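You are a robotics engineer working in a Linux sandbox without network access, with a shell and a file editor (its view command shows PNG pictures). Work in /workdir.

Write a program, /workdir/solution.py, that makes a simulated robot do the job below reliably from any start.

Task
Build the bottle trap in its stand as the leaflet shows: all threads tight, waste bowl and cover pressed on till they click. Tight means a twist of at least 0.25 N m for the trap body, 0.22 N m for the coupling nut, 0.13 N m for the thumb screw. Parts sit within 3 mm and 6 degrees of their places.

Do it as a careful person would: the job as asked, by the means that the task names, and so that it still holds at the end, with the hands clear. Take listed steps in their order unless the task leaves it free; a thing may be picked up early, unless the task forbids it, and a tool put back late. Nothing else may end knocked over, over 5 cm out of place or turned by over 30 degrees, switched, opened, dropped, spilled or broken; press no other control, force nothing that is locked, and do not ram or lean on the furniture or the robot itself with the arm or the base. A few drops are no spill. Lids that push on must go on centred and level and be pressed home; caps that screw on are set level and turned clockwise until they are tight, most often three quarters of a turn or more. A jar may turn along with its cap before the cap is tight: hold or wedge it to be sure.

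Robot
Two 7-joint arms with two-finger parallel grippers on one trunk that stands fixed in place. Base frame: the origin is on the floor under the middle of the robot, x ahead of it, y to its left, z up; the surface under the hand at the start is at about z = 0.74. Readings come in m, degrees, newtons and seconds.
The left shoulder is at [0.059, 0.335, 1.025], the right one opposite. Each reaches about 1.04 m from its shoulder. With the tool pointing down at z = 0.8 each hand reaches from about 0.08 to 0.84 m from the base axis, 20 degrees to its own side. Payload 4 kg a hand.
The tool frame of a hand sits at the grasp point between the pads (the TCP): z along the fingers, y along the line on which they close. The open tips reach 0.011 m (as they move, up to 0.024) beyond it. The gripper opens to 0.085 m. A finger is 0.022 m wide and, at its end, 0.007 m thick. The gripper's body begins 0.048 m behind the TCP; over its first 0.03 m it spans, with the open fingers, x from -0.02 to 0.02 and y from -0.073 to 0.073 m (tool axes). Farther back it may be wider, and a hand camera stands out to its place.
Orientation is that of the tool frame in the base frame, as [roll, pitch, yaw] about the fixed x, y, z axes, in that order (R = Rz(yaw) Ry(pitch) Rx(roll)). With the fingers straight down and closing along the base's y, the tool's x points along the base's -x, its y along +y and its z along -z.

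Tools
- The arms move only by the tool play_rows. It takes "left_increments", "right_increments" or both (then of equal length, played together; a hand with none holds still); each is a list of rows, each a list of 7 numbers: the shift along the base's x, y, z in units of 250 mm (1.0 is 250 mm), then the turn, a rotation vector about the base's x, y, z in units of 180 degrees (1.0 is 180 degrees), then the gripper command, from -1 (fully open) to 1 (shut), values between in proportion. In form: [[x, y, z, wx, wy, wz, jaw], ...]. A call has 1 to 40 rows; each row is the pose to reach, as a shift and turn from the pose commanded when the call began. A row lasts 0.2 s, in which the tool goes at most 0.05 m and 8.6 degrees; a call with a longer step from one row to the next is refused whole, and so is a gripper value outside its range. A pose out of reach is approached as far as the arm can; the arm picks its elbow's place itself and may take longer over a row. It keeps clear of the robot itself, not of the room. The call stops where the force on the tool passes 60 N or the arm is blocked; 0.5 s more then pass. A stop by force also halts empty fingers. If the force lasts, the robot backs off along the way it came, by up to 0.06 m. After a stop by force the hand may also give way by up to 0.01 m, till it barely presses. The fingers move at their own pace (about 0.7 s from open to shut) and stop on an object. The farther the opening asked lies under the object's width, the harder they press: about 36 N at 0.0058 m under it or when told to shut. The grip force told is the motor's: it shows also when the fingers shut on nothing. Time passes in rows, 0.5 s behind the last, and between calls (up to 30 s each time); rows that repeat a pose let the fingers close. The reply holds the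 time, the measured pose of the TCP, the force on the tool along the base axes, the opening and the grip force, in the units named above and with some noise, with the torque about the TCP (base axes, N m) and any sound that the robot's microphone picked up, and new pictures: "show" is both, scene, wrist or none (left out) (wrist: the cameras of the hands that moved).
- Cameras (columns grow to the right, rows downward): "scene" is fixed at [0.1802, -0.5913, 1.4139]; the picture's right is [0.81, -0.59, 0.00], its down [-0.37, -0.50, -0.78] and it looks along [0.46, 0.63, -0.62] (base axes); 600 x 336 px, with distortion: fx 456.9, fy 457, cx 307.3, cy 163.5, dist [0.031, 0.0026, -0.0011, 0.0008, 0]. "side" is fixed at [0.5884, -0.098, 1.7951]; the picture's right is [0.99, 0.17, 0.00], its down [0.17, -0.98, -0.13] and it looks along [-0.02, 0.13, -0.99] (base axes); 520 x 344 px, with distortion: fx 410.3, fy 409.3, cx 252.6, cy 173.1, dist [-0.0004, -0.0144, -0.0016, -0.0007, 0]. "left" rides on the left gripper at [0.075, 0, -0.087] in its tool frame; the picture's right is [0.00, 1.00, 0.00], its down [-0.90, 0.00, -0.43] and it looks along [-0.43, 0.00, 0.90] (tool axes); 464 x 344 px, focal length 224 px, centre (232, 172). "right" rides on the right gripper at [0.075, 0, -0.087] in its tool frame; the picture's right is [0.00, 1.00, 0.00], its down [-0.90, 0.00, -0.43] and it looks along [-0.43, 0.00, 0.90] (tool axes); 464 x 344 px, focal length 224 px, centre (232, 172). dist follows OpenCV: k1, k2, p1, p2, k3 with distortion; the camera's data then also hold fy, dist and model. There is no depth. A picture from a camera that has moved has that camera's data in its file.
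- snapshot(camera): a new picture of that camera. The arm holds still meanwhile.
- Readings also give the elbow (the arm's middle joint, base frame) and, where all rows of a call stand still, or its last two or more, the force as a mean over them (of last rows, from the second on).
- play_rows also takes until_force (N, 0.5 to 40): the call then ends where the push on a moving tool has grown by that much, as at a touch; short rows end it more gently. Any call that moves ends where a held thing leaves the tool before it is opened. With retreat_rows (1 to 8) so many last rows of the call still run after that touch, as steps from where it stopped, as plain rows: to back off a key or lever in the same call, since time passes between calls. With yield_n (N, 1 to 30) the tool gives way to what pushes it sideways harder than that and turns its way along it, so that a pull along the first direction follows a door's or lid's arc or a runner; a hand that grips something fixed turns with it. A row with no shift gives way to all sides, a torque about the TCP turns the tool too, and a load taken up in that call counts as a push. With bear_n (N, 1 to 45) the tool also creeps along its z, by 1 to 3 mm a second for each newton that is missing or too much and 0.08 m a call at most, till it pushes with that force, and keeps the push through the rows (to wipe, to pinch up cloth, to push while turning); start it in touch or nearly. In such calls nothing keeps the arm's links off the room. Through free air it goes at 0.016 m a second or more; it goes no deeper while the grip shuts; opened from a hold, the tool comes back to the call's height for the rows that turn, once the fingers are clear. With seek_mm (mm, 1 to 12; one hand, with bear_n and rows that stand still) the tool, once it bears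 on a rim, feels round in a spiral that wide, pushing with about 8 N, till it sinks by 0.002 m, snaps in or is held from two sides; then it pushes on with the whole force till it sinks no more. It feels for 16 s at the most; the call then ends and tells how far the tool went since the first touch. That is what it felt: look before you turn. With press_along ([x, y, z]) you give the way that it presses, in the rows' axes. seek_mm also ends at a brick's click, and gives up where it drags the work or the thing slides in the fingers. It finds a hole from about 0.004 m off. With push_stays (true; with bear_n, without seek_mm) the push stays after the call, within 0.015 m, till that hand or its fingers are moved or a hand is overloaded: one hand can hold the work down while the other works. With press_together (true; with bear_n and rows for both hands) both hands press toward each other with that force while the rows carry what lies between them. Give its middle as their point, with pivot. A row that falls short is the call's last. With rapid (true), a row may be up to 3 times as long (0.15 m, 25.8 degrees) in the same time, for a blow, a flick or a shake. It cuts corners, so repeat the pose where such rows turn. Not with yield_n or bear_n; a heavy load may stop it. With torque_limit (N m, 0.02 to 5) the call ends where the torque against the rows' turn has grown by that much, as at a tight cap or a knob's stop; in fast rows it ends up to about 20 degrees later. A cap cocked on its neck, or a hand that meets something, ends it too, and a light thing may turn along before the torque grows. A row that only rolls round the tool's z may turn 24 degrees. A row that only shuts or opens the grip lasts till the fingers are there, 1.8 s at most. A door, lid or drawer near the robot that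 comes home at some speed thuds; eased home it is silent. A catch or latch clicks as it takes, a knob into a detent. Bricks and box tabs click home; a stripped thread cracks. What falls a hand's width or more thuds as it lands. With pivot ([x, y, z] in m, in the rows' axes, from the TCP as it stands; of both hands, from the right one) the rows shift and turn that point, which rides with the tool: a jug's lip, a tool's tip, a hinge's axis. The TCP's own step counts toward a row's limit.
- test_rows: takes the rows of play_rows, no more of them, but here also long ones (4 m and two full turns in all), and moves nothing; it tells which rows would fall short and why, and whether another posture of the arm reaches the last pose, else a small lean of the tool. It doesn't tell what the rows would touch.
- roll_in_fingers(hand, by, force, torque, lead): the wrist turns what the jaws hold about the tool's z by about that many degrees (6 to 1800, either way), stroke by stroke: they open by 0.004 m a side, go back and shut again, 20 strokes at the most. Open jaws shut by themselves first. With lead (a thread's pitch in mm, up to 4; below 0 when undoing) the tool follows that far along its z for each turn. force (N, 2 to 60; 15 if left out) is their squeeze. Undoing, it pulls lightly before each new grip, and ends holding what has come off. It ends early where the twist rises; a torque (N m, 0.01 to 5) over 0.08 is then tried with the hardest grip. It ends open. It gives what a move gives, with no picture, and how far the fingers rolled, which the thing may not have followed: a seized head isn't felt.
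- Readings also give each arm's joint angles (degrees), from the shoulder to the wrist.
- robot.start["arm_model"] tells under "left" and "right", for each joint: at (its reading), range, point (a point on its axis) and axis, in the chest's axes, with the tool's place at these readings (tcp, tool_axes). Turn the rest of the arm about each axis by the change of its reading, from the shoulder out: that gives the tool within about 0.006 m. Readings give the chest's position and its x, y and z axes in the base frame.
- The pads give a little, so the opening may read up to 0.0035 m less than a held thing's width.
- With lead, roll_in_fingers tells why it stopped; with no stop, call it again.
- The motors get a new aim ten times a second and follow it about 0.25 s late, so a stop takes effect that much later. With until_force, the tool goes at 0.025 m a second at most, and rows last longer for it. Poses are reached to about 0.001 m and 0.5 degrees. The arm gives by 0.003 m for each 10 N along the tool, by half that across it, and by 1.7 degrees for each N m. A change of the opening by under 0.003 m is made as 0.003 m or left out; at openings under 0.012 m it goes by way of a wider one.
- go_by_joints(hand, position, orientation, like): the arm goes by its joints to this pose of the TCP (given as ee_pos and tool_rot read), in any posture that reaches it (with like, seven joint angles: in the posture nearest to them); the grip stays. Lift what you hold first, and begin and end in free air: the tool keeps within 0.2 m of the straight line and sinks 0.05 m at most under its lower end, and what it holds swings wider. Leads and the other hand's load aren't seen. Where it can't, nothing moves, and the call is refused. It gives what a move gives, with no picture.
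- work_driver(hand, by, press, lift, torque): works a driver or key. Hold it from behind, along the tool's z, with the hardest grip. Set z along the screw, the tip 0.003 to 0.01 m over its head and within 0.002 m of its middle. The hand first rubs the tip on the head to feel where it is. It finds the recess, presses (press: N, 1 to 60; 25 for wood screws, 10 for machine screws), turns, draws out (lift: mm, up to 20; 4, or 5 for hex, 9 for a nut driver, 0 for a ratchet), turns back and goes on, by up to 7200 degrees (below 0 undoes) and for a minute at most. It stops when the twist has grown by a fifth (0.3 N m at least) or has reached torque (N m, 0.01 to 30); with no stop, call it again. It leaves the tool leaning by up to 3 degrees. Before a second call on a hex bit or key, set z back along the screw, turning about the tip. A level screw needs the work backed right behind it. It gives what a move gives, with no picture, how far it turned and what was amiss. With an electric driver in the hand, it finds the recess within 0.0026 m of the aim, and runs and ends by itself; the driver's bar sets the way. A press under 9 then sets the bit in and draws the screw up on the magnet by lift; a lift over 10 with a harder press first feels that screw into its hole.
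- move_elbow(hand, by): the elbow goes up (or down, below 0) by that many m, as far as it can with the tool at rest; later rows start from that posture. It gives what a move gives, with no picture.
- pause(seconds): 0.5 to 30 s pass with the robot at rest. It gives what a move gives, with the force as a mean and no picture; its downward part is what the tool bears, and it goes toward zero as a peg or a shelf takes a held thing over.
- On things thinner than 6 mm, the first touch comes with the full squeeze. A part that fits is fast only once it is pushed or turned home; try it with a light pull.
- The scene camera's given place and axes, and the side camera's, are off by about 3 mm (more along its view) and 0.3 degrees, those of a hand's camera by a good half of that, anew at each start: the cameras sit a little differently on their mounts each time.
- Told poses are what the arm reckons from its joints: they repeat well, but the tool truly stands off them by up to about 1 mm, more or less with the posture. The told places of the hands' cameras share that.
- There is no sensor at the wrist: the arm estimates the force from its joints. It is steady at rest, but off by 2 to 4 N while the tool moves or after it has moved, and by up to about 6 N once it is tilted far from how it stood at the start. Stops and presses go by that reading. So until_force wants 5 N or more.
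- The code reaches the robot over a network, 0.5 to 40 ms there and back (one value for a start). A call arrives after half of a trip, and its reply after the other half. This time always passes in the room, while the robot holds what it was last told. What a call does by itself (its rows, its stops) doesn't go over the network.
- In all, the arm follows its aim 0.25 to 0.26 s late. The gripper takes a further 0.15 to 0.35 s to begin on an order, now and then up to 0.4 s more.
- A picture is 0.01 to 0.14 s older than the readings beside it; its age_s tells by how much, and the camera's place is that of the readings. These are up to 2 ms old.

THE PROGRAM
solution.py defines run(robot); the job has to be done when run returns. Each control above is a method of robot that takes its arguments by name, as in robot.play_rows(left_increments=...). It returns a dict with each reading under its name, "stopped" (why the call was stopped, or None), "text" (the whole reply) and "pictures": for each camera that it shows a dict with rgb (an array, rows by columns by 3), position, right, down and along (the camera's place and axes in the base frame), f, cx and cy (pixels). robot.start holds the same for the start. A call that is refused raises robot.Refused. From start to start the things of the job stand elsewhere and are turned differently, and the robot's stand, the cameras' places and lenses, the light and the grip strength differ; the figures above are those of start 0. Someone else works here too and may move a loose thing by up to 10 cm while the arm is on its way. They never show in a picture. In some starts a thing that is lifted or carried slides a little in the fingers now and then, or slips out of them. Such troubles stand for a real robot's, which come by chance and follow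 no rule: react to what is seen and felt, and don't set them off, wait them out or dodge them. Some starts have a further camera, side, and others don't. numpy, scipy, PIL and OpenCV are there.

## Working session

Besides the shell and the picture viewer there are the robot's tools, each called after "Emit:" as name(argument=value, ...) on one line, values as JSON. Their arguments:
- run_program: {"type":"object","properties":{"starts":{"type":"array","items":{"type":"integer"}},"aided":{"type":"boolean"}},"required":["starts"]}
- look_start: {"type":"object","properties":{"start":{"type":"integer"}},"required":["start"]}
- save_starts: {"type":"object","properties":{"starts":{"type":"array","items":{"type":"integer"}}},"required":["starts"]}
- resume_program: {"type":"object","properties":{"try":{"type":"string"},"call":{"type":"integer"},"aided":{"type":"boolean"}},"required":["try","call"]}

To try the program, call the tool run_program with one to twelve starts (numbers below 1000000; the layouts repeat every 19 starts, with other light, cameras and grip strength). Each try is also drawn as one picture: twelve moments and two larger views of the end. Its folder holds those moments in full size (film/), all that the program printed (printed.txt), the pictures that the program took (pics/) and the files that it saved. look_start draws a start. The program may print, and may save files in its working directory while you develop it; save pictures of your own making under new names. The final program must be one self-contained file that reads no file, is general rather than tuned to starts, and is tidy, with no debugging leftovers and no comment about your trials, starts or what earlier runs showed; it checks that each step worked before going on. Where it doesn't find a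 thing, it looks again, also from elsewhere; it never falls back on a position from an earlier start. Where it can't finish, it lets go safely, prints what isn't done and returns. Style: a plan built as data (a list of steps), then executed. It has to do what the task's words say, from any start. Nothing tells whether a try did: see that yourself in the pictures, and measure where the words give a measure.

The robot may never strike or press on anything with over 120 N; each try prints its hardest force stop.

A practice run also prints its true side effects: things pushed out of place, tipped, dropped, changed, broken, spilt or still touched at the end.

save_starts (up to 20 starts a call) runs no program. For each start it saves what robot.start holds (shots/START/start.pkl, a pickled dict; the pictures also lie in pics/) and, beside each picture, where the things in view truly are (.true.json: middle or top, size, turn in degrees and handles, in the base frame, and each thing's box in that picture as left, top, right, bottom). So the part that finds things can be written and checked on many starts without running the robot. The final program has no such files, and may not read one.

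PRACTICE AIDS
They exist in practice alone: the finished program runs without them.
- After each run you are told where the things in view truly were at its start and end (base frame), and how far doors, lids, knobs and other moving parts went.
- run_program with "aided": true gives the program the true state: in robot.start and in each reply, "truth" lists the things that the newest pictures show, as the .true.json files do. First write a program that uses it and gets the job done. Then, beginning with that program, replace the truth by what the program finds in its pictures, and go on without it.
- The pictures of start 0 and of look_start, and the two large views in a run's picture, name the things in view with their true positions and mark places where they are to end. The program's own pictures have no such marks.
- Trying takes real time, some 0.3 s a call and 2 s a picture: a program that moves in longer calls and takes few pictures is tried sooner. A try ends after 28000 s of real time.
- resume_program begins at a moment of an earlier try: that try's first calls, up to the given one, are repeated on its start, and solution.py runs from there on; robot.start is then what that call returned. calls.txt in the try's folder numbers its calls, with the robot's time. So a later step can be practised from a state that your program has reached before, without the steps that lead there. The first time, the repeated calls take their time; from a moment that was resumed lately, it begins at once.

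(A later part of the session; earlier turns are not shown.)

View /workdir/v/a.png

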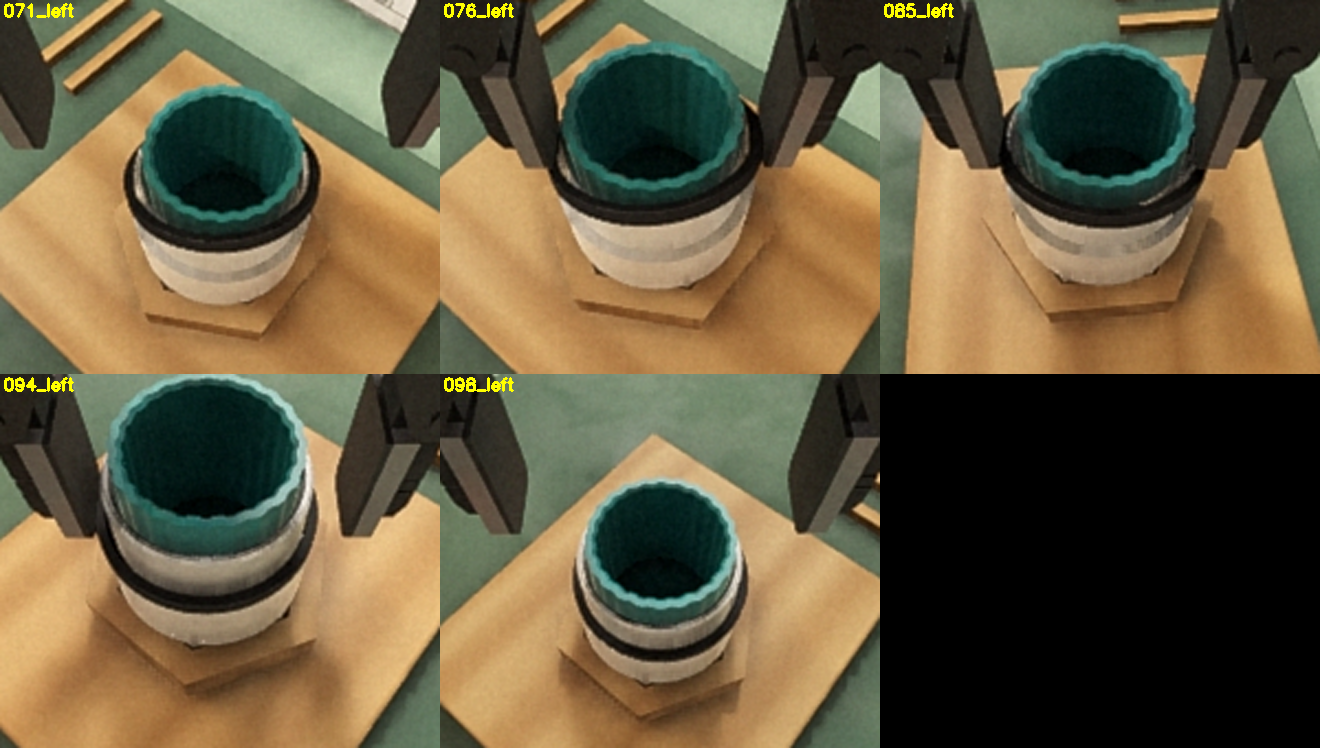

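```bash
cd /workdir && ls && wc -l src/*.py && cat src/a_geom.py src/b_parts.py src/c_hand.py
```

```text
cs.py
dev.py
devlib.py
df1.py
df2.py
dimfit.py
e1.py
e10.py
e2.py
e3.py
e4.py
e5.py
e6.py
e7.py
e8.py
e9.py
geo.py
gv.py
lib.py
mk.sh
mk2.sh
mont.py
pics
runs
shots
show.py
solution.py
src
start0
t1.py
tab.py
v
vis0.py
  198 src/a_geom.py
   69 src/b_parts.py
   28 src/c_hand.py
  182 src/d_vision.py
  107 src/e_arm.py
  584 total
import itertools
from dataclasses import dataclass
from functools import cached_property

import cv2
import numpy as np
from scipy import ndimage
from scipy.spatial.transform import Rotation

MM = 0.001
EX, EY, EZ = np.eye(3)


# ---------------------------------------------------------------- frames

def turn(axis, degrees):
    return Rotation.from_rotvec(np.asarray(axis, float) * degrees, degrees=True).as_matrix()


def frame(rot=np.eye(3), pos=(0, 0, 0)):
    pose = np.eye(4)
    pose[:3, :3], pose[:3, 3] = rot, pos
    return pose


def shift(x=0.0, y=0.0, z=0.0):
    return frame(pos=(x, y, z))


def inverse(pose):
    return frame(pose[:3, :3].T, -pose[:3, :3].T @ pose[:3, 3])


def apply(pose, points):
    return np.asarray(points) @ pose[:3, :3].T + pose[:3, 3]


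def rotation_vector(rot):
    return Rotation.from_matrix(rot).as_rotvec(degrees=True)


def unit(vector):
    return vector / np.maximum(np.linalg.norm(vector, axis=-1, keepdims=True), 1e-12)


def angle_between(a, b):
    return float(np.degrees(np.arccos(np.clip(unit(a) @ unit(b), -1, 1))))


def heading(vector):
    return float(np.degrees(np.arctan2(vector[1], vector[0])))


def wrap(degrees, period=360.0):
    return (degrees + period / 2) % period - period / 2


def turned_about(pose, point, rot):
    return frame(rot, point - rot @ point) @ pose


def blend(start, end, share):
    rot = Rotation.from_rotvec(rotation_vector(end[:3, :3] @ start[:3, :3].T) * share, degrees=True).as_matrix()
    return frame(rot @ start[:3, :3], start[:3, 3] + share * (end[:3, 3] - start[:3, 3]))


def gap(a, b):
    """Distance and angle between two poses."""
    return np.linalg.norm(a[:3, 3] - b[:3, 3]), np.linalg.norm(rotation_vector(a[:3, :3] @ b[:3, :3].T))


# ---------------------------------------------------------------- shapes

class Solid:
    """A turned solid, or a regular prism, from its counter-clockwise (radius, height) outline in mm."""

    CELL = 0.25 * MM

    def __init__(self, outline, sides=0, pose=np.eye(4)):
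        self.outline = np.array(outline, float) * MM
        self.sides, self.pose, self.to_local = sides, pose, np.linalg.inv(pose)
        cells = np.round(self.outline / self.CELL).astype(np.int32) + 8
        cells[cells[:, 0] == 8, 0] = 0
        section = np.zeros(cells.max(0)[::-1] + 8, np.uint8)
        cv2.fillPoly(section, [cells], 1)
        self.section = cv2.erode(section, np.ones((4, 4), np.uint8)).astype(bool)

    def contains(self, points):
        x, y, z = np.moveaxis(apply(self.to_local, points), -1, 0)
        radius = np.hypot(x, y)
        if self.sides:
            step = 2 * np.pi / self.sides
            radius = radius * np.cos((np.arctan2(y, x) + step / 2) % step - step / 2)
        rows, cols = self.section.shape
        return self.section[np.clip((z / self.CELL + 8.5).astype(int), 0, rows - 1),
                            np.minimum((radius / self.CELL + 8.5).astype(int), cols - 1)]

    def ring(self, radius, height, angles):
        if self.sides:
            step = 2 * np.pi / self.sides
            facing = np.round(angles / step) * step
            radius = radius / np.cos(angles - facing)
        else:
            facing = angles
        flat = np.zeros_like(angles)
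        return (np.stack([radius * np.cos(angles), radius * np.sin(angles), flat + height], -1),
                np.stack([-np.sin(facing), np.cos(facing), flat], -1))

    def edges(self, eye, spacing):
        """Points and tangents of the creases and of the outline as seen from the eye."""
        ex, ey, ez = apply(self.to_local, eye)
        found = []
        for (r0, z0), (r1, z1) in zip(self.outline, np.roll(self.outline, -1, 0)):
            if r0 > 0:
                count = max(8, int(2 * np.pi * r0 / spacing))
                found.append(self.ring(r0, z0, (np.arange(count) + 0.5) * 2 * np.pi / count))
            if z1 - z0 < 2.4 * MM or min(r0, r1) <= 0:
                continue
            if self.sides:
                angles = (np.arange(self.sides) + 0.5) * 2 * np.pi / self.sides
            else:
                cosine = (r0 + (r1 - r0) / (z1 - z0) * (ez - z0)) / max(np.hypot(ex, ey), 1e-9)
                if abs(cosine) >= 1:
                    continue
                angles = np.arctan2(ey, ex) + np.arccos(cosine) * np.array([-1, 1])
            count = max(1, int((z1 - z0) / spacing))
            share = (np.arange(count)[:, None] + 0.5) / count
            for low, high in zip(self.ring(r0, z0, angles)[0], self.ring(r1, z1, angles)[0]):
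                found.append((low + share * (high - low), np.tile(unit(high - low), (count, 1))))
        points, tangents = (np.concatenate(column) for column in zip(*found))
        return apply(self.pose, points), tangents @ self.pose[:3, :3].T

    def surface(self, spacing):
        points = []
        for start, end in zip(self.outline, np.roll(self.outline, -1, 0)):
            count = max(1, int(round(np.linalg.norm(end - start) / spacing)))
            for radius, height in start + (end - start) * np.arange(count)[:, None] / count:
                around = max(1, int(np.ceil(2 * np.pi * radius / spacing)))
                points.append(self.ring(radius, height, np.arange(around) * 2 * np.pi / around)[0])
        return apply(self.pose, np.concatenate(points))


class Box:
    """A box between two corners given in mm."""

    def __init__(self, low, high):
        self.low, self.high = np.array(low, float) * MM, np.array(high, float) * MM

    def contains(self, points):
        return np.all((points > self.low + 0.3 * MM) & (points < self.high - 0.3 * MM), -1)

    def edges(self, eye, spacing):
        points, tangents = [], []
        for axis in range(3):
            count = max(1, int((self.high - self.low)[axis] / spacing))
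            for corner in itertools.product(*[(self.low[i], self.high[i]) if i != axis else (0,) for i in range(3)]):
                along = self.low[axis] + (self.high - self.low)[axis] * (np.arange(count) + 0.5) / count
                points.append(np.array(corner) + along[:, None] * np.eye(3)[axis])
                tangents.append(np.tile(np.eye(3)[axis], (count, 1)))
        return np.concatenate(points), np.concatenate(tangents)

    def surface(self, spacing):
        ticks = [np.linspace(a, b, int(np.ceil((b - a) / spacing)) + 1) for a, b in zip(self.low, self.high)]
        points = np.stack(np.meshgrid(*ticks), -1).reshape(-1, 3)
        return points[~self.contains(points)]


class Shape:
    """A union of solids."""

    def __init__(self, *solids):
        self.solids = solids
        self.cloud = np.concatenate([solid.surface(4 * MM) for solid in solids])
        self.middle = (self.cloud.min(0) + self.cloud.max(0)) / 2
        self.reach = np.linalg.norm(self.cloud - self.middle, axis=1).max()

    def contains(self, points):
        return np.any([solid.contains(points) for solid in self.solids], 0)

    def hides(self, points, eye, step=1.0 * MM):
        """Which points lie behind this shape as seen from the eye, all in the shape's frame."""
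        hidden = np.zeros(len(points), bool)
        rays = unit(eye - points)
        nearest = np.sum((self.middle - points) * rays, 1)
        chord = self.reach ** 2 - np.sum((self.middle - points) ** 2, 1) + nearest ** 2
        close = (chord > 0) & (nearest + np.sqrt(np.abs(chord)) > 0)
        if close.any():
            first = np.maximum(nearest - np.sqrt(np.abs(chord)), 0.6 * MM)[close]
            length = (nearest + np.sqrt(np.abs(chord)))[close] - first
            travel = first[:, None] + np.arange(0, max(length.max(), step), step)
            samples = points[close, None] + travel[..., None] * rays[close, None]
            hidden[close] = self.contains(samples.astype(np.float32)).any(1)
        return hidden

    def visible_edges(self, eye, spacing):
        points, tangents = (np.concatenate(column) for column in zip(*[s.edges(eye, spacing) for s in self.solids]))
        seen = ~self.hides(points, eye)
        return points[seen], tangents[seen]
# ---------------------------------------------------------------- the kit (lengths in mm)

def tube(inner, outer, height, foot=0.0):
    return [(inner, foot), (outer, foot), (outer, foot + height), (inner, foot + height)]


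def turned(*outline):
    return Shape(Solid(outline))


def rails(x, y):
    return [Box((x - 34, y + side * 12 - 3.3, 0), (x + 34, y + side * 12 + 3.3, 7)) for side in (-1, 1)]


@dataclass(frozen=True, eq=False)
class Item:
    """A piece of the kit. Its frame has the origin under its foot and z along its axis."""

    name: str
    colour: str
    shape: Shape
    width: float = 0.0       # across the place where it is gripped
    grip: float = 0.0        # of the finger tips above its foot
    seat: float = 0.0        # of its foot above the board, once it is home
    proud: float = 0.0       # how far above the seat it rests before it is screwed or pressed home
    period: float = 0.0      # degrees after which it looks the same again; 0 if it is round
    squashed: float = 0.0    # width of a rubber ring in the shut fingers


TABLE_HEIGHT, BOARD_THICKNESS, RAIL_HEIGHT = 0.74, 16 * MM, 7 * MM
BOARD_HALF_SIZE = np.array([145, 360]) * MM
SCREW_PEG = shift(5 * MM, -220 * MM)
FIXTURES = Shape(*rails(95, 130), *rails(-85, 220), *rails(-85, 305), *rails(5, -130), *rails(95, -130),
                 Solid(tube(0, 12, 22), pose=shift(5 * MM, 220 * MM)), Solid(tube(3.4, 9, 15), pose=SCREW_PEG))
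BOARD = Item("parts board", "board", Shape(Box((-145, -360, -16), (145, 360, 0)), *FIXTURES.solids), period=360)
STAND = Item("stand", "wood", Shape(Box((-70, -80, 0), (70, 80, 20)),
                                    Solid(tube(25.8, 36, 14, 20), 6, frame(turn(EZ, 90)))), period=180)

CUP = Item("trap cup", "white", Shape(
    Solid([(0, 15.4), (29.6, 15.4), (29.6, 40.6), (26.1, 40.6), (26.1, 58), (23.3, 58), (23.3, 19), (0, 19)]),
    Solid(tube(0, 25.2, 15.4), 6, frame(turn(EZ, 90)))), width=52, grip=44, seat=20, period=60)
SIEVE = Item("hair sieve", "teal", turned((0, 0), (22.5, 0), (22.5, 49), (19.4, 49), (19.4, 2), (0, 2)),
             width=44.8, grip=36, seat=39)
SEAL = Item("cup seal", "black", turned(*tube(26.6, 30, 5)), width=60, grip=0.8, seat=60.4, squashed=27.2)
BODY = Item("trap body", "white", Shape(
    Solid([(27, 0), (29.7, 0), (29.7, 62.5), (27.2, 64.5), (20.9, 64.5), (20.9, 76), (16.6, 76), (16.6, 60), (27, 60)]),
    Solid(tube(13, 16, 42.5, 27), pose=frame(turn(EY, 90), (0, 0, 43 * MM)))),
    width=42, grip=66, seat=65, proud=6, period=360)
PIPE = Item("dip pipe", "grey", turned((13, 0), (15.8, 0), (15.8, 71.6), (19.3, 71.6), (19.3, 74.6), (15.8, 74.6),
                                       (15.8, 127), (13, 127)), width=32, grip=98, seat=69.4)
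WASHER = Item("pipe washer", "red", turned(*tube(16.5, 20.5, 7)), width=41, grip=0.8, seat=144, squashed=19)
SLIP_RING = Item("slip ring", "blue", turned(*tube(16.6, 20.5, 5)), width=40.8, grip=0.8, seat=151)
NUT = Item("coupling nut", "white", turned((22.2, 0), (25.3, 0), (25.3, 29), (17.2, 29), (17.2, 26.2), (22.2, 26.2)),
           width=50.8, grip=13, seat=133, proud=4)
BOWL = Item("waste bowl", "white", turned(
    (16.3, 0), (20, 0), (20, 19.2), (25.7, 19.2), (25.7, 36.7), (29.9, 36.7), (29.9, 40.5), (24.2, 40.5), (24.2, 48),
    (21.9, 48), (21.9, 22), (6.5, 22), (6.5, 29.5), (3.3, 29.5), (3.3, 18), (16.3, 18)),
    width=48.4, grip=41.5, seat=178, proud=1.2)
GASKET = Item("waste gasket", "orange", turned(*tube(24.9, 30, 5)), width=60, grip=0.8, seat=218.4, squashed=27.4)
FIBRE_WASHER = Item("fibre washer", "yellow", turned(*tube(24.7, 30, 4)), width=59.6, grip=0.7, seat=223.2)
STRAINER = Item("waste strainer", "steel", turned(
    (3.7, 0), (21.3, 0), (21.3, 16.1), (29.7, 16.1), (29.7, 18.5), (19.1, 18.5), (19.1, 2.2), (3.7, 2.2)),
    width=59.2, grip=12, seat=211.2)
SCREW = Item("thumb screw", "brass", turned((0, 0), (2.7, 0), (2.7, 13.2), (8.8, 13.2), (8.8, 43), (0, 43)),
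             width=17.6, grip=30, seat=202, proud=6)
COVER = Item("waste cover", "steel", turned(
    (9.3, 0), (13.8, 0), (13.8, 11.2), (29, 11.2), (29, 15.7), (25.9, 18.8), (0, 18.8), (0, 11.2), (9.3, 11.2)),
    width=57.6, grip=9, seat=233.6, proud=1.6)
PARTS = (CUP, SIEVE, SEAL, BODY, PIPE, WASHER, SLIP_RING, NUT, BOWL, GASKET, FIBRE_WASHER, STRAINER, SCREW, COVER)
# ---------------------------------------------------------------- the hand (tool frame)

FULL_OPENING, PAD_HALF_WIDTH = 0.085, 11 * MM
DOWN = np.diag([-1.0, 1.0, -1.0])


def tip_reach(opening):
    """How far the finger tips reach beyond the tool's origin at this opening."""
    sine = 0.643 - (FULL_OPENING - opening) / 2 / 0.05715
    return 0.011 + 0.05715 * (np.sqrt(1 - sine ** 2) - 0.766)


def tool_rotation(yaw, pitch=0.0):
    """Fingers down, camera opposite to the yaw heading; the pitch swings the fingers toward that heading."""
    return turn(EZ, yaw) @ turn(EY, -pitch) @ DOWN


def hand_boxes(opening):
    """Boxes that enclose the hand and the wrist; the first two are the pads."""
    y, z = opening / 2 / MM, tip_reach(opening) / MM
    fingers = [(11, y, y + 7, z - 37.5, z), (8, y, y + 15, z - 10, z - 4), (8, y, y + 19, z - 17, z - 10),
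               (12, y, y + 25, z - 26, z - 17), (18, y, y + 33, z - 45, z - 26),
               (20, max(y - 8, 0), min(y + 45, 76), z - 62, z - 42), (20, 0, 76, -92, z - 60)]
    boxes = [Box((-x, min(s * y0, s * y1), z0), (x, max(s * y0, s * y1), z1))
             for x, y0, y1, z0, z1 in fingers for s in (-1, 1)]
    return boxes + [Box((-20, -42, -100), (20, 42, -48)), Box((-55, -20, -121), (-30, 20, -81)),
                    Box((62, -25, -115), (98, 25, -81)), Box((38, -20, -125), (75, 20, -100)),
                    Box((35, -45, -177), (85, 45, -128)), Box((-42, -42, -360), (42, 42, -97))]
```

```bash
cd /workdir && cat src/d_vision.py src/e_arm.py lib.py t1.py dev.py mk2.sh
```

```text
# ---------------------------------------------------------------- pictures

BOARD_RGB = np.array([72.0, 88.0, 76.0])
# log(red/green), log(blue/green), their spread, and the range of log brightness, with the board at BOARD_RGB
COLOURS = {"board": (-0.18, -0.13, 0.07, 3.3, 5.4), "wood": (0.30, -0.38, 0.12, 3.6, 5.4),
           "white": (0.02, -0.01, 0.07, 4.2, 5.9), "grey": (-0.02, 0.04, 0.07, 3.2, 4.9),
           "steel": (0.0, 0.03, 0.07, 3.3, 5.9), "black": (0.0, -0.02, 0.16, 2.0, 3.7),
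           "teal": (-0.80, 0.0, 0.30, 2.6, 5.0), "blue": (-0.25, 0.45, 0.20, 3.6, 5.4),
           "red": (0.85, -0.05, 0.25, 3.2, 5.2), "orange": (0.70, -0.75, 0.22, 3.4, 5.2),
           "yellow": (0.20, -0.95, 0.25, 3.6, 5.4), "brass": (0.30, -0.90, 0.28, 3.0, 5.4)}
DIRECTIONS = 8


class View:
    """A hand camera's picture with the camera's pose; the hand in it is masked out."""

    def __init__(self, picture, tool, opening, mount):
        axes = Rotation.from_matrix(np.transpose([picture[key] for key in ("right", "down", "along")])).as_matrix()
        self.told, self.tool, self.opening = frame(axes, picture["position"]), tool, opening
        self.focal, self.centre = picture["f"], np.array([picture["cx"], picture["cy"]]) - 0.5
        self.raw = cv2.GaussianBlur(np.asarray(picture["rgb"], np.float32), (0, 0), 0.6)
        self.size = np.array(self.raw.shape[1::-1])
        self.set_mount(mount)
        self.balance(None)

    def set_mount(self, mount):
        self.camera = self.told @ mount
        self.eye = self.camera[:3, 3]
        hand = np.zeros(self.raw.shape[:2], np.uint8)
        for box in hand_boxes(self.opening)[:15]:
            corners = self.project(apply(self.tool, list(itertools.product(*zip(box.low, box.high)))))
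            cv2.fillConvexPoly(hand, cv2.convexHull(np.round(corners).astype(np.int32)), 1)
        self.free = cv2.dilate(hand, np.ones((5, 5), np.uint8)) == 0
        self.free[:3], self.free[-3:], self.free[:, :3], self.free[:, -3:] = False, False, False, False

    def balance(self, board_rgb):
        """Scales the colours so that the board, seen as board_rgb, has its usual colour."""
        if board_rgb is None:
            red, green, blue = np.moveaxis(self.raw, -1, 0)
            greenish = self.free & (green > 1.04 * red) & (green > 1.06 * blue) & (green > 30)
            pixels = self.raw[greenish] if greenish.any() else BOARD_RGB[None]
            board_rgb = np.median(pixels[pixels[:, 1] <= np.median(pixels[:, 1])], 0)
        self.image, self.shares = (self.raw * (BOARD_RGB / board_rgb)).astype(np.float32), {}

    def project(self, points):
        local = (points - self.eye) @ self.camera[:3, :3]
        return local[..., :2] / np.maximum(local[..., 2:], 0.005) * self.focal + self.centre

    def pixels(self, uv):
        cols, rows = np.moveaxis(np.clip(uv + 0.5, 0, self.size - 1).astype(int), -1, 0)
        return rows, cols

    def sees(self, points):
        return self.free[self.pixels(self.project(points))]

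    def share(self, colour):
        """For each pixel, how surely it has this colour rather than another of the kit's."""
        if not self.shares:
            red, green, blue = np.moveaxis(np.log(self.image + 8), -1, 0)
            level, weights = (red + green + blue) / 3, {}
            for name, (warm, cool, spread, darkest, brightest) in COLOURS.items():
                misfit = (((red - green - warm) ** 2 + (blue - green - cool) ** 2) / spread ** 2
                          + (level - np.clip(level, darkest, brightest)) ** 2 / 0.12 ** 2)
                weights[name] = 1 / (1 + misfit / 2) ** 2
            best = np.max(list(weights.values()), 0) + 0.01
            self.shares = {name: (weight / best) ** 2 for name, weight in weights.items()}
        return self.shares[colour]

    @cached_property
    def edge_maps(self):
        """For each direction across an edge, how clear an edge there is at each pixel."""
        smooth = np.log(cv2.GaussianBlur(self.image, (0, 0), 0.5) + 25)
        across, down = (cv2.Sobel(smooth, -1, dx, 1 - dx) / 8 for dx in (1, 0))
        total = np.linalg.norm(np.hypot(across, down), axis=2) + 1e-6
        maps = []
        for angle in np.arange(DIRECTIONS) * np.pi / DIRECTIONS:
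            slope = np.linalg.norm(across * np.cos(angle) + down * np.sin(angle), axis=2)
            maps.append(slope ** 2 / (slope ** 2 + 0.055 ** 2) * (slope / total) ** 4)
        return np.array(maps, np.float32)

    def hidden(self, points, others):
        hidden = np.zeros(len(points), bool)
        for shape, pose in others:
            back = inverse(pose)
            hidden |= shape.hides(apply(back, points), apply(back, self.eye))
        return hidden

    def outline(self, shape, pose, others=(), pixels=2.5):
        """The shape's edge points and tangents (in its frame) that the camera can see."""
        eye = apply(inverse(pose), self.eye)
        spacing = pixels * np.linalg.norm(eye - shape.middle) / self.focal
        points, tangents = shape.visible_edges(eye, spacing)
        seen = ~self.hidden(apply(pose, points), others)
        return points[seen], tangents[seen]

    def across(self, points, tangents):
        """Pixels of edge points and the unit normals of the edges in the picture."""
        uv = self.project(points)
        along = unit(self.project(points + 1e-4 * tangents) - uv)
        return uv, along[:, ::-1] * [-1, 1]

    def measure(self, pose, outline, radius, masked=True):
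        """Finds the picture's edges near an outline: world points, pixel gradients, offsets and weights."""
        points = apply(pose, outline[0])
        uv, normal = self.across(points, outline[1] @ pose[:3, :3].T)
        steps = np.arange(-radius - 1, radius + 1.01, 0.25)
        profile = 0
        for side in (-1, 0, 1):
            at = np.float32(uv[:, None] + steps[:, None] * normal[:, None] + side * (normal[:, ::-1] * [1, -1])[:, None])
            profile = profile + cv2.remap(self.image, at[..., 0], at[..., 1], cv2.INTER_CUBIC) / 3
        slope, steps = np.linalg.norm(profile[:, 4:] - profile[:, :-4], axis=2), steps[3:-3]
        before, here, after = slope[:, :-2], slope[:, 1:-1], slope[:, 2:]
        merit = (here >= after) * (here > before) * np.minimum(here, 30) * np.exp(-(steps / radius) ** 2)
        best = np.arange(len(uv)), merit.argmax(1)
        offset = steps[best[1]] + 0.125 * (before - after)[best] / np.minimum((before - 2 * here + after)[best], -1e-6)
        weight = np.clip((here[best] - 4) / 15, 0, 1) * (merit[best] > 0) / (1 + (offset / (0.4 * radius)) ** 2) ** 2
        gradient = np.stack([np.sum((self.project(points + 1e-5 * axis) - uv) * normal, 1) / 1e-5
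                             for axis in np.eye(3)], 1)
        return points, gradient, np.where(weight > 0, offset, 0), weight * (self.free[self.pixels(uv)] if masked else 1)


def twist_rows(points, gradient, centre, axes):
    """How a shift and a turn about the centre, in these axes, move edge points across their edges."""
    return np.hstack([gradient @ axes, np.cross(points - centre, gradient) @ axes])


def twisted(pose, twist, centre, axes):
    rot = Rotation.from_rotvec(axes @ twist[3:]).as_matrix()
    return shift(*(axes @ twist[:3])) @ turned_about(pose, centre, rot)


def stiffness(slack):
    """Weights of a prior from its slack: three shifts in mm and three turns in degrees."""
    return 1 / (np.array(slack) * np.repeat([MM, np.pi / 180], 3)) ** 2


def fit(shape, pose, views, slack, others=(), radius=4.0, axes=np.eye(3), centre=None):
    """Moves a shape, within its slack, until its edges lie on those in the pictures."""
    centre = apply(pose, shape.middle) if centre is None else centre
    prior, twist, found = stiffness(slack), np.zeros(6), pose
    for step in range(9):
        if step in (0, 4):
            outlines = [view.outline(shape, found, others) for view in views]
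        matrix, vector = np.diag(prior), -prior * twist
        for view, outline in zip(views, outlines):
            if len(outline[0]):
                points, gradient, offset, weight = view.measure(found, outline, max(1.5, radius * 0.72 ** step))
                rows = twist_rows(points, gradient, centre + axes @ twist[:3], axes)
                matrix, vector = matrix + (rows.T * weight) @ rows, vector + rows.T @ (weight * offset)
        twist = twist + np.linalg.solve(matrix, vector)
        found = twisted(pose, twist, centre, axes)
    return found


def calibrate(views, mount, landmarks):
    """Finds how the camera sits on its mount from views of landmarks at several headings and of its own fingers."""
    poses = [pose for _, pose in landmarks]
    prior = np.concatenate([stiffness((3, 3, 3, 0.5, 0.5, 0.5))] + [stiffness((20, 20, 5, 0.03, 0.03, 3))] * len(poses))
    state = np.zeros(len(prior))
    for step in range(10):
        matrix, vector = np.diag(prior), -prior * state
        if step % 3 == 0:
            sights = []
            for view in views:
                pads = Shape(*hand_boxes(view.opening)[:2])
                sights.append((view, None, view.outline(pads, view.tool)))
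                sights += [(view, i, view.outline(shape, poses[i], pixels=4)) for i, (shape, _) in enumerate(landmarks)]
        for view, i, outline in sights:
            pose = view.tool if i is None else poses[i]
            points, gradient, offset, weight = view.measure(pose, outline, max(1.5, 7 * 0.75 ** step), i is not None)
            rows = np.zeros((len(points), len(prior)))
            rows[:, :6] = -twist_rows(points, gradient, view.eye, view.camera[:3, :3])
            if i is not None:
                rows[:, 6 * i + 6:6 * i + 12] = twist_rows(points, gradient, pose[:3, 3], np.eye(3))
            matrix, vector = matrix + (rows.T * weight) @ rows, vector + rows.T @ (weight * offset)
        change = np.linalg.solve(matrix, vector)
        state += change
        mount = mount @ twisted(np.eye(4), change[:6], np.zeros(3), np.eye(3))
        poses = [twisted(pose, change[6 * i + 6:6 * i + 12], pose[:3, 3], np.eye(3)) for i, pose in enumerate(poses)]
        for view in views:
            view.set_mount(mount)
    return mount, poses
# ---------------------------------------------------------------- arms

class Trouble(Exception):
    """Something did not go as planned; the step may be tried again."""


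class Arm:
    """One arm: its readings, a model of its reach with the elbow up, and its moves."""

    ROLL_LIMIT, BEND_RANGE = 150.0, (28.0, 112.0)

    def __init__(self, robot, side):
        self.robot, self.side = robot, side
        start, model = robot.start, robot.start["arm_model"][side]
        chest = frame(np.transpose(start["chest axes"]), start["chest position"])
        joints = apply(chest, [model["point"][i] for i in (1, 3, 5)] + [model["tcp"]])
        self.shoulder, self.outward = joints[0], np.sign(joints[0][1])
        self.upper, self.fore, self.hand = np.linalg.norm(np.diff(joints, axis=0), axis=1)
        self.longest = self.upper + self.fore - 8 * MM
        self.roll_sign = np.sign(np.dot(model["axis"][6], model["tool_axes"][2]))
        self.read(start)
        self.aim, self.opening = self.pose, FULL_OPENING

    def read(self, reply):
        value = {key[len(self.side) + 1:]: np.array(v) for key, v in reply.items() if key.startswith(self.side)}
        self.pose = frame(Rotation.from_euler("xyz", value["tool_rot"], degrees=True).as_matrix(), value["ee_pos"])
        self.force, self.torque, self.joints = value["force"], value["ft_torque"], value["joint angles"]
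        self.width, self.squeeze = float(value["width"]), float(value["grasp_force"])
        self.reply = reply

    def posture(self, pose):
        """Distance from shoulder to wrist, and the wrist's bend and roll, at this pose."""
        axis = pose[:3, 2]
        span = pose[:3, 3] - self.hand * axis - self.shoulder
        stretch, along = np.linalg.norm(span), unit(span)
        foot = min((self.upper ** 2 - self.fore ** 2 + stretch ** 2) / (2 * stretch), self.upper)
        way = EZ + 0.25 * self.outward * EY
        forearm = span - foot * along - np.sqrt(self.upper ** 2 - foot ** 2) * unit(way - (way @ along) * along)
        return stretch, angle_between(forearm, axis), -heading(forearm @ pose[:3, :2])

    def reaches(self, pose, spare=0.0):
        stretch, bend, roll = self.posture(pose)
        return (0.33 < stretch <= self.longest - spare and abs(roll) < self.ROLL_LIMIT
                and self.BEND_RANGE[0] < bend < self.BEND_RANGE[1])

    def leaned(self, pose, pivot=None):
        """The pose, leaned about the pivot by as little as brings it within reach."""
        pivot = pose[:3, 3] if pivot is None else pivot
        hinge = unit(np.cross(pivot - self.shoulder, EZ))
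        for _ in range(40):
            excess = self.posture(pose)[0] - self.longest
            if excess <= 0:
                break
            pose = turned_about(pose, pivot, turn(hinge, np.degrees(excess / self.hand) + 0.02))
        return pose

    def rows(self, start, poses):
        jaw, spin = 1 - 2 * self.opening / FULL_OPENING, np.zeros(3)
        for pose in poses:
            short = rotation_vector(pose[:3, :3] @ start[:3, :3].T)
            spin = min(short, short - 360 * unit(short), key=lambda option: np.linalg.norm(option - spin))
            yield [*((pose[:3, 3] - start[:3, 3]) / 0.25).tolist(), *(spin / 180).tolist(), float(jaw)]

    def play(self, poses, **options):
        """Goes through the poses, one a row; returns why it stopped early, or None."""
        for first in range(0, len(poses), 36):
            batch = poses[first:first + 36]
            self.read(self.robot.play_rows(**{self.side + "_increments": list(self.rows(self.aim, batch))}, **options))
            stopped = self.reply["stopped"]
            self.aim = self.pose if stopped else batch[-1]
            if stopped:
                return stopped
        return None

    def follow(self, poses):
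        """Goes through the poses in free air and checks that the hand arrives."""
        stopped = self.play(poses) if poses else None
        distance, angle = gap(self.pose, self.aim)
        if stopped or distance > 4 * MM or angle > 2.5:
            self.aim = self.pose
            raise Trouble(f"the {self.side} hand did not arrive ({stopped or 'it fell short'})")

    def line(self, start, end, step=0.04):
        distance, angle = gap(start, end)
        count = int(np.ceil(max(distance / step, angle / 8, 1)))
        return [blend(start, end, (i + 1) / count) for i in range(count)]

    def swing(self, start, end):
        """A straight path on which the wrist rolls the way that keeps it off its stop."""
        now = self.roll_sign * self.joints[6]
        first, last = now + wrap(self.posture(start)[2] - now), self.posture(end)[2]
        level = start.copy()
        level[:3, 3] = end[:3, 3]
        hinge = np.cross(start[:3, 2], end[:3, 2])
        level[:3, :3] = turn(unit(hinge), angle_between(start[:3, 2], end[:3, 2])) @ start[:3, :3]
        count, path = int(max(gap(start, level)[0] / 0.04, (gap(start, level)[1] + abs(last - first)) / 7.5)) + 1, []
        for share in np.arange(1, count) / count:
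            pose = self.leaned(blend(start, level, share))
            path.append(pose @ frame(turn(EZ, first + share * (last - first) - self.posture(pose)[2])))
        return [pose for a, b in zip([start] + path, path + [end]) for pose in self.line(a, b, 0.048)]

    def move(self, goal, step=0.04):
        self.follow(self.line(self.aim, goal, step))

    def set_opening(self, opening):
        self.opening = float(np.clip(opening, 0, FULL_OPENING))
        return self.play([self.aim])
import glob as _g
for _f in sorted(_g.glob('/workdir/src/*.py')): exec(compile(open(_f).read(),_f,'exec'))
import json,pickle,time
np.set_printoptions(suppress=True,precision=3,linewidth=220)
BYNAME={p.name:p for p in PARTS};BYNAME['trap stand']=STAND;BYNAME['trap parts board']=BOARD
def truth_of(s):
    d={}
    for f in _g.glob(f'/workdir/shots/{s%19}/pics/*.true.json'):
        for t in json.load(open(f))['things']: d[t['name']]=t
    return d
def true_pose(t):
    it=BYNAME[t['name']];c=np.array(t['centre'])
    if it is BOARD: return frame(turn(EZ,t['yaw']+90),[c[0],c[1],t['foot_top_z'][0]+0.016])
    if it is STAND: return frame(turn(EZ,t['yaw']+90),[c[0],c[1],t['foot_top_z'][0]])
    if t['tilt']>20: return None
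    R=turn(EZ,t['yaw']+(90 if it is CUP else 0))
    if it is BODY: c=c-R[:,0]*0.02
    return frame(R,[c[0],c[1],t['foot_top_z'][0]])
def load005(s):
    D=pickle.load(open(f'/workdir/runs/005_start{s}/views.pkl','rb'))
    return D['truth'],[(v['side'],v['tag'],View(v['pic'],frame(v['R'],v['p']),v['w'],np.eye(4))) for v in D['views']]
def drawon(view,items,scale=2,crop=None,mask=False):
    im=np.clip(view.raw[:,:,::-1],0,255).astype(np.uint8)
    if mask: im[~view.free]=im[~view.free]//2+np.array([60,0,0],np.uint8)
    im=cv2.resize(im,None,fx=scale,fy=scale,interpolation=cv2.INTER_CUBIC)
    for sh,P in items:
        uv=view.project(apply(P,view.outline(sh,P,pixels=5/scale)[0]))
        for q in (uv+0.5)*scale-0.5: cv2.circle(im,(int(round(q[0])),int(round(q[1]))),0 if scale<2.5 else 1,(255,0,255),-1)
    if crop is not None: im=im[int(crop[1]*scale):int(crop[3]*scale),int(crop[0]*scale):int(crop[2]*scale)]
    return im[::-1,::-1].copy()
def grid(ims,cols,out='/workdir/v/a.png'):
    h=max(i.shape[0] for i in ims);w=max(i.shape[1] for i in ims)
    ims=[cv2.copyMakeBorder(i,0,h-i.shape[0],0,w-i.shape[1],0) for i in ims]
    while len(ims)%cols: ims.append(np.zeros_like(ims[0]))
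    cv2.imwrite(out,np.vstack([np.hstack(ims[i:i+cols]) for i in range(0,len(ims),cols)]))
def six(P): return np.r_[P[:3,3]*1000,rotation_vector(P[:3,:3])]
from lib import *
ims=[]
for s in (0,1,2,5,8,17):
    T,V=load005(s);B=true_pose(T['trap parts board']);S=true_pose(T['trap stand'])
    for side in ('left','right'):
        vs=[v for sd,tag,v in V if sd==side and tag=='cal'];t=time.time()
        m,(b,st)=calibrate(vs,np.eye(4),[(BOARD.shape,B),(STAND.shape,S)])
        print(s,side,six(m),'board',six(b)-six(B),'stand',(six(st)-six(S))[[0,1,2,5]],round(time.time()-t,1))
        if s in (2,8): ims.append(drawon(vs[0],[(BOARD.shape,b),(STAND.shape,st),(Shape(*hand_boxes(vs[0].opening)[:2]),vs[0].tool)],scale=1.6,mask=True))
grid(ims,2)


# ---- dev helpers
import pickle
np.set_printoptions(suppress=True,precision=3,linewidth=220)
TRUTH={}
def seen(o):
    for t in o.get('truth') or []: TRUTH[t['name']]=t
    return o
def info(A,tag=''):
    t=A.reply['text'];snd=[l for l in t.split('\n') if not l.startswith(('clock','left','right','chest'))]
    E=np.array(A.reply[A.side+'_elbow'])-A.shoulder;W=A.pose[:3,3]-A.hand*A.pose[:3,2]-A.shoulder;u=unit(W);up=unit(EZ-u[2]*u);sw=np.degrees(np.arctan2(E@np.cross(up,u),E@up))*A.outward
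    st,b,r=A.posture(A.pose)
    print(tag,A.side[0],np.round(A.pose[:3,3]*1000,1),'F',A.force,'T',A.torque,'w %.1f g %.0f'%(A.width*1000,A.squeeze),'q567',A.joints[4:],'model %.3f %.0f %.0f sw %.0f'%(st,b,r*A.roll_sign,sw),*[x[:150] for x in snd])
def tr(robot,*names,cam='scene'):
    seen(robot.snapshot(camera=cam))
    for n in names:
        t=TRUTH.get(n)
        if t: print('   ',n,t['centre'],'yaw',t['yaw'],'tilt',t['tilt'],t['foot_top_z'])
def resumed(robot):
    if 'arm_model' not in robot.start:
        o=robot.pause(seconds=0.5);o['arm_model']=ARM_MODEL;robot.start.update(o)
    L,R=Arm(robot,'left'),Arm(robot,'right')
    for A in (L,R): A.opening=0 if A.squeeze>10 else min(A.width,0.085)
    return L,R
ARM_MODEL={'left': {'at': [-27.2, 17.85, -46.52, 81.68, 12.9, 85.92, 161.1], 'range': [[-175.0, 175.0], [-126.0, 126.0], [-175.0, 175.0], [2.0, 145.0], [-175.0, 175.0], [-117.0, 117.0], [-175.0, 175.0]], 'point': [[0.06, 0.33, -0.1284], [0.0575, 0.3348, 0.0], [0.112, 0.3699, 0.2003], [0.1674, 0.3935, 0.4019], [0.3623, 0.3204, 0.3886], [0.4622, 0.2862, 0.3811], [0.4622, 0.286, 0.2136]], 'axis': [[0.0, 0.0, -1.0], [-0.4571, 0.8894, 0.0], [0.2726, 0.1401, 0.9519], [0.2998, 0.9277, -0.2224], [0.9441, -0.3221, -0.0709], [0.3229, 0.9464, 0.0004], [0.0004, 0.0003, -1.0]], 'slides': [False, False, False, False, False, False, False], 'tcp': [0.4623, 0.2861, 0.0716], 'tool_axes': [[-1.0, -0.001, -0.0004], [-0.001, 1.0, 0.0003], [0.0004, 0.0003, -1.0]]}, 'right': {'at': [-3.85, 31.71, -41.08, 77.37, 20.57, 78.25, 143.12], 'range': [[-175.0, 175.0], [-126.0, 126.0], [-175.0, 175.0], [2.0, 145.0], [-175.0, 175.0], [-117.0, 117.0], [-175.0, 175.0]], 'point': [[0.06, -0.33, -0.1284], [0.0596, -0.3354, 0.0], [0.1696, -0.3491, 0.179], [0.2767, -0.3515, 0.3601], [0.4364, -0.2235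, 0.3205], [0.5192, -0.1609, 0.2993], [0.5193, -0.1602, 0.1318]], 'axis': [[0.0, 0.0, 1.0], [0.0671, 0.9977, 0.0], [-0.5245, 0.0353, -0.8507], [-0.5072, 0.7896, 0.3455], [-0.782, -0.5901, 0.2006], [-0.6021, 0.7984, 0.0013], [-0.0017, -0.0029, 1.0]], 'slides': [False, False, False, False, False, False, False], 'tcp': [0.5196, -0.1598, -0.0102], 'tool_axes': [[-1.0, -0.0024, -0.0017], [-0.0024, 1.0, 0.0029], [0.0017, 0.0029, -1.0]]}}
#!/bin/bash
(cat src/a_geom.py; echo; echo; cat src/d_arm.py dev.py "$1") > solution.py
```

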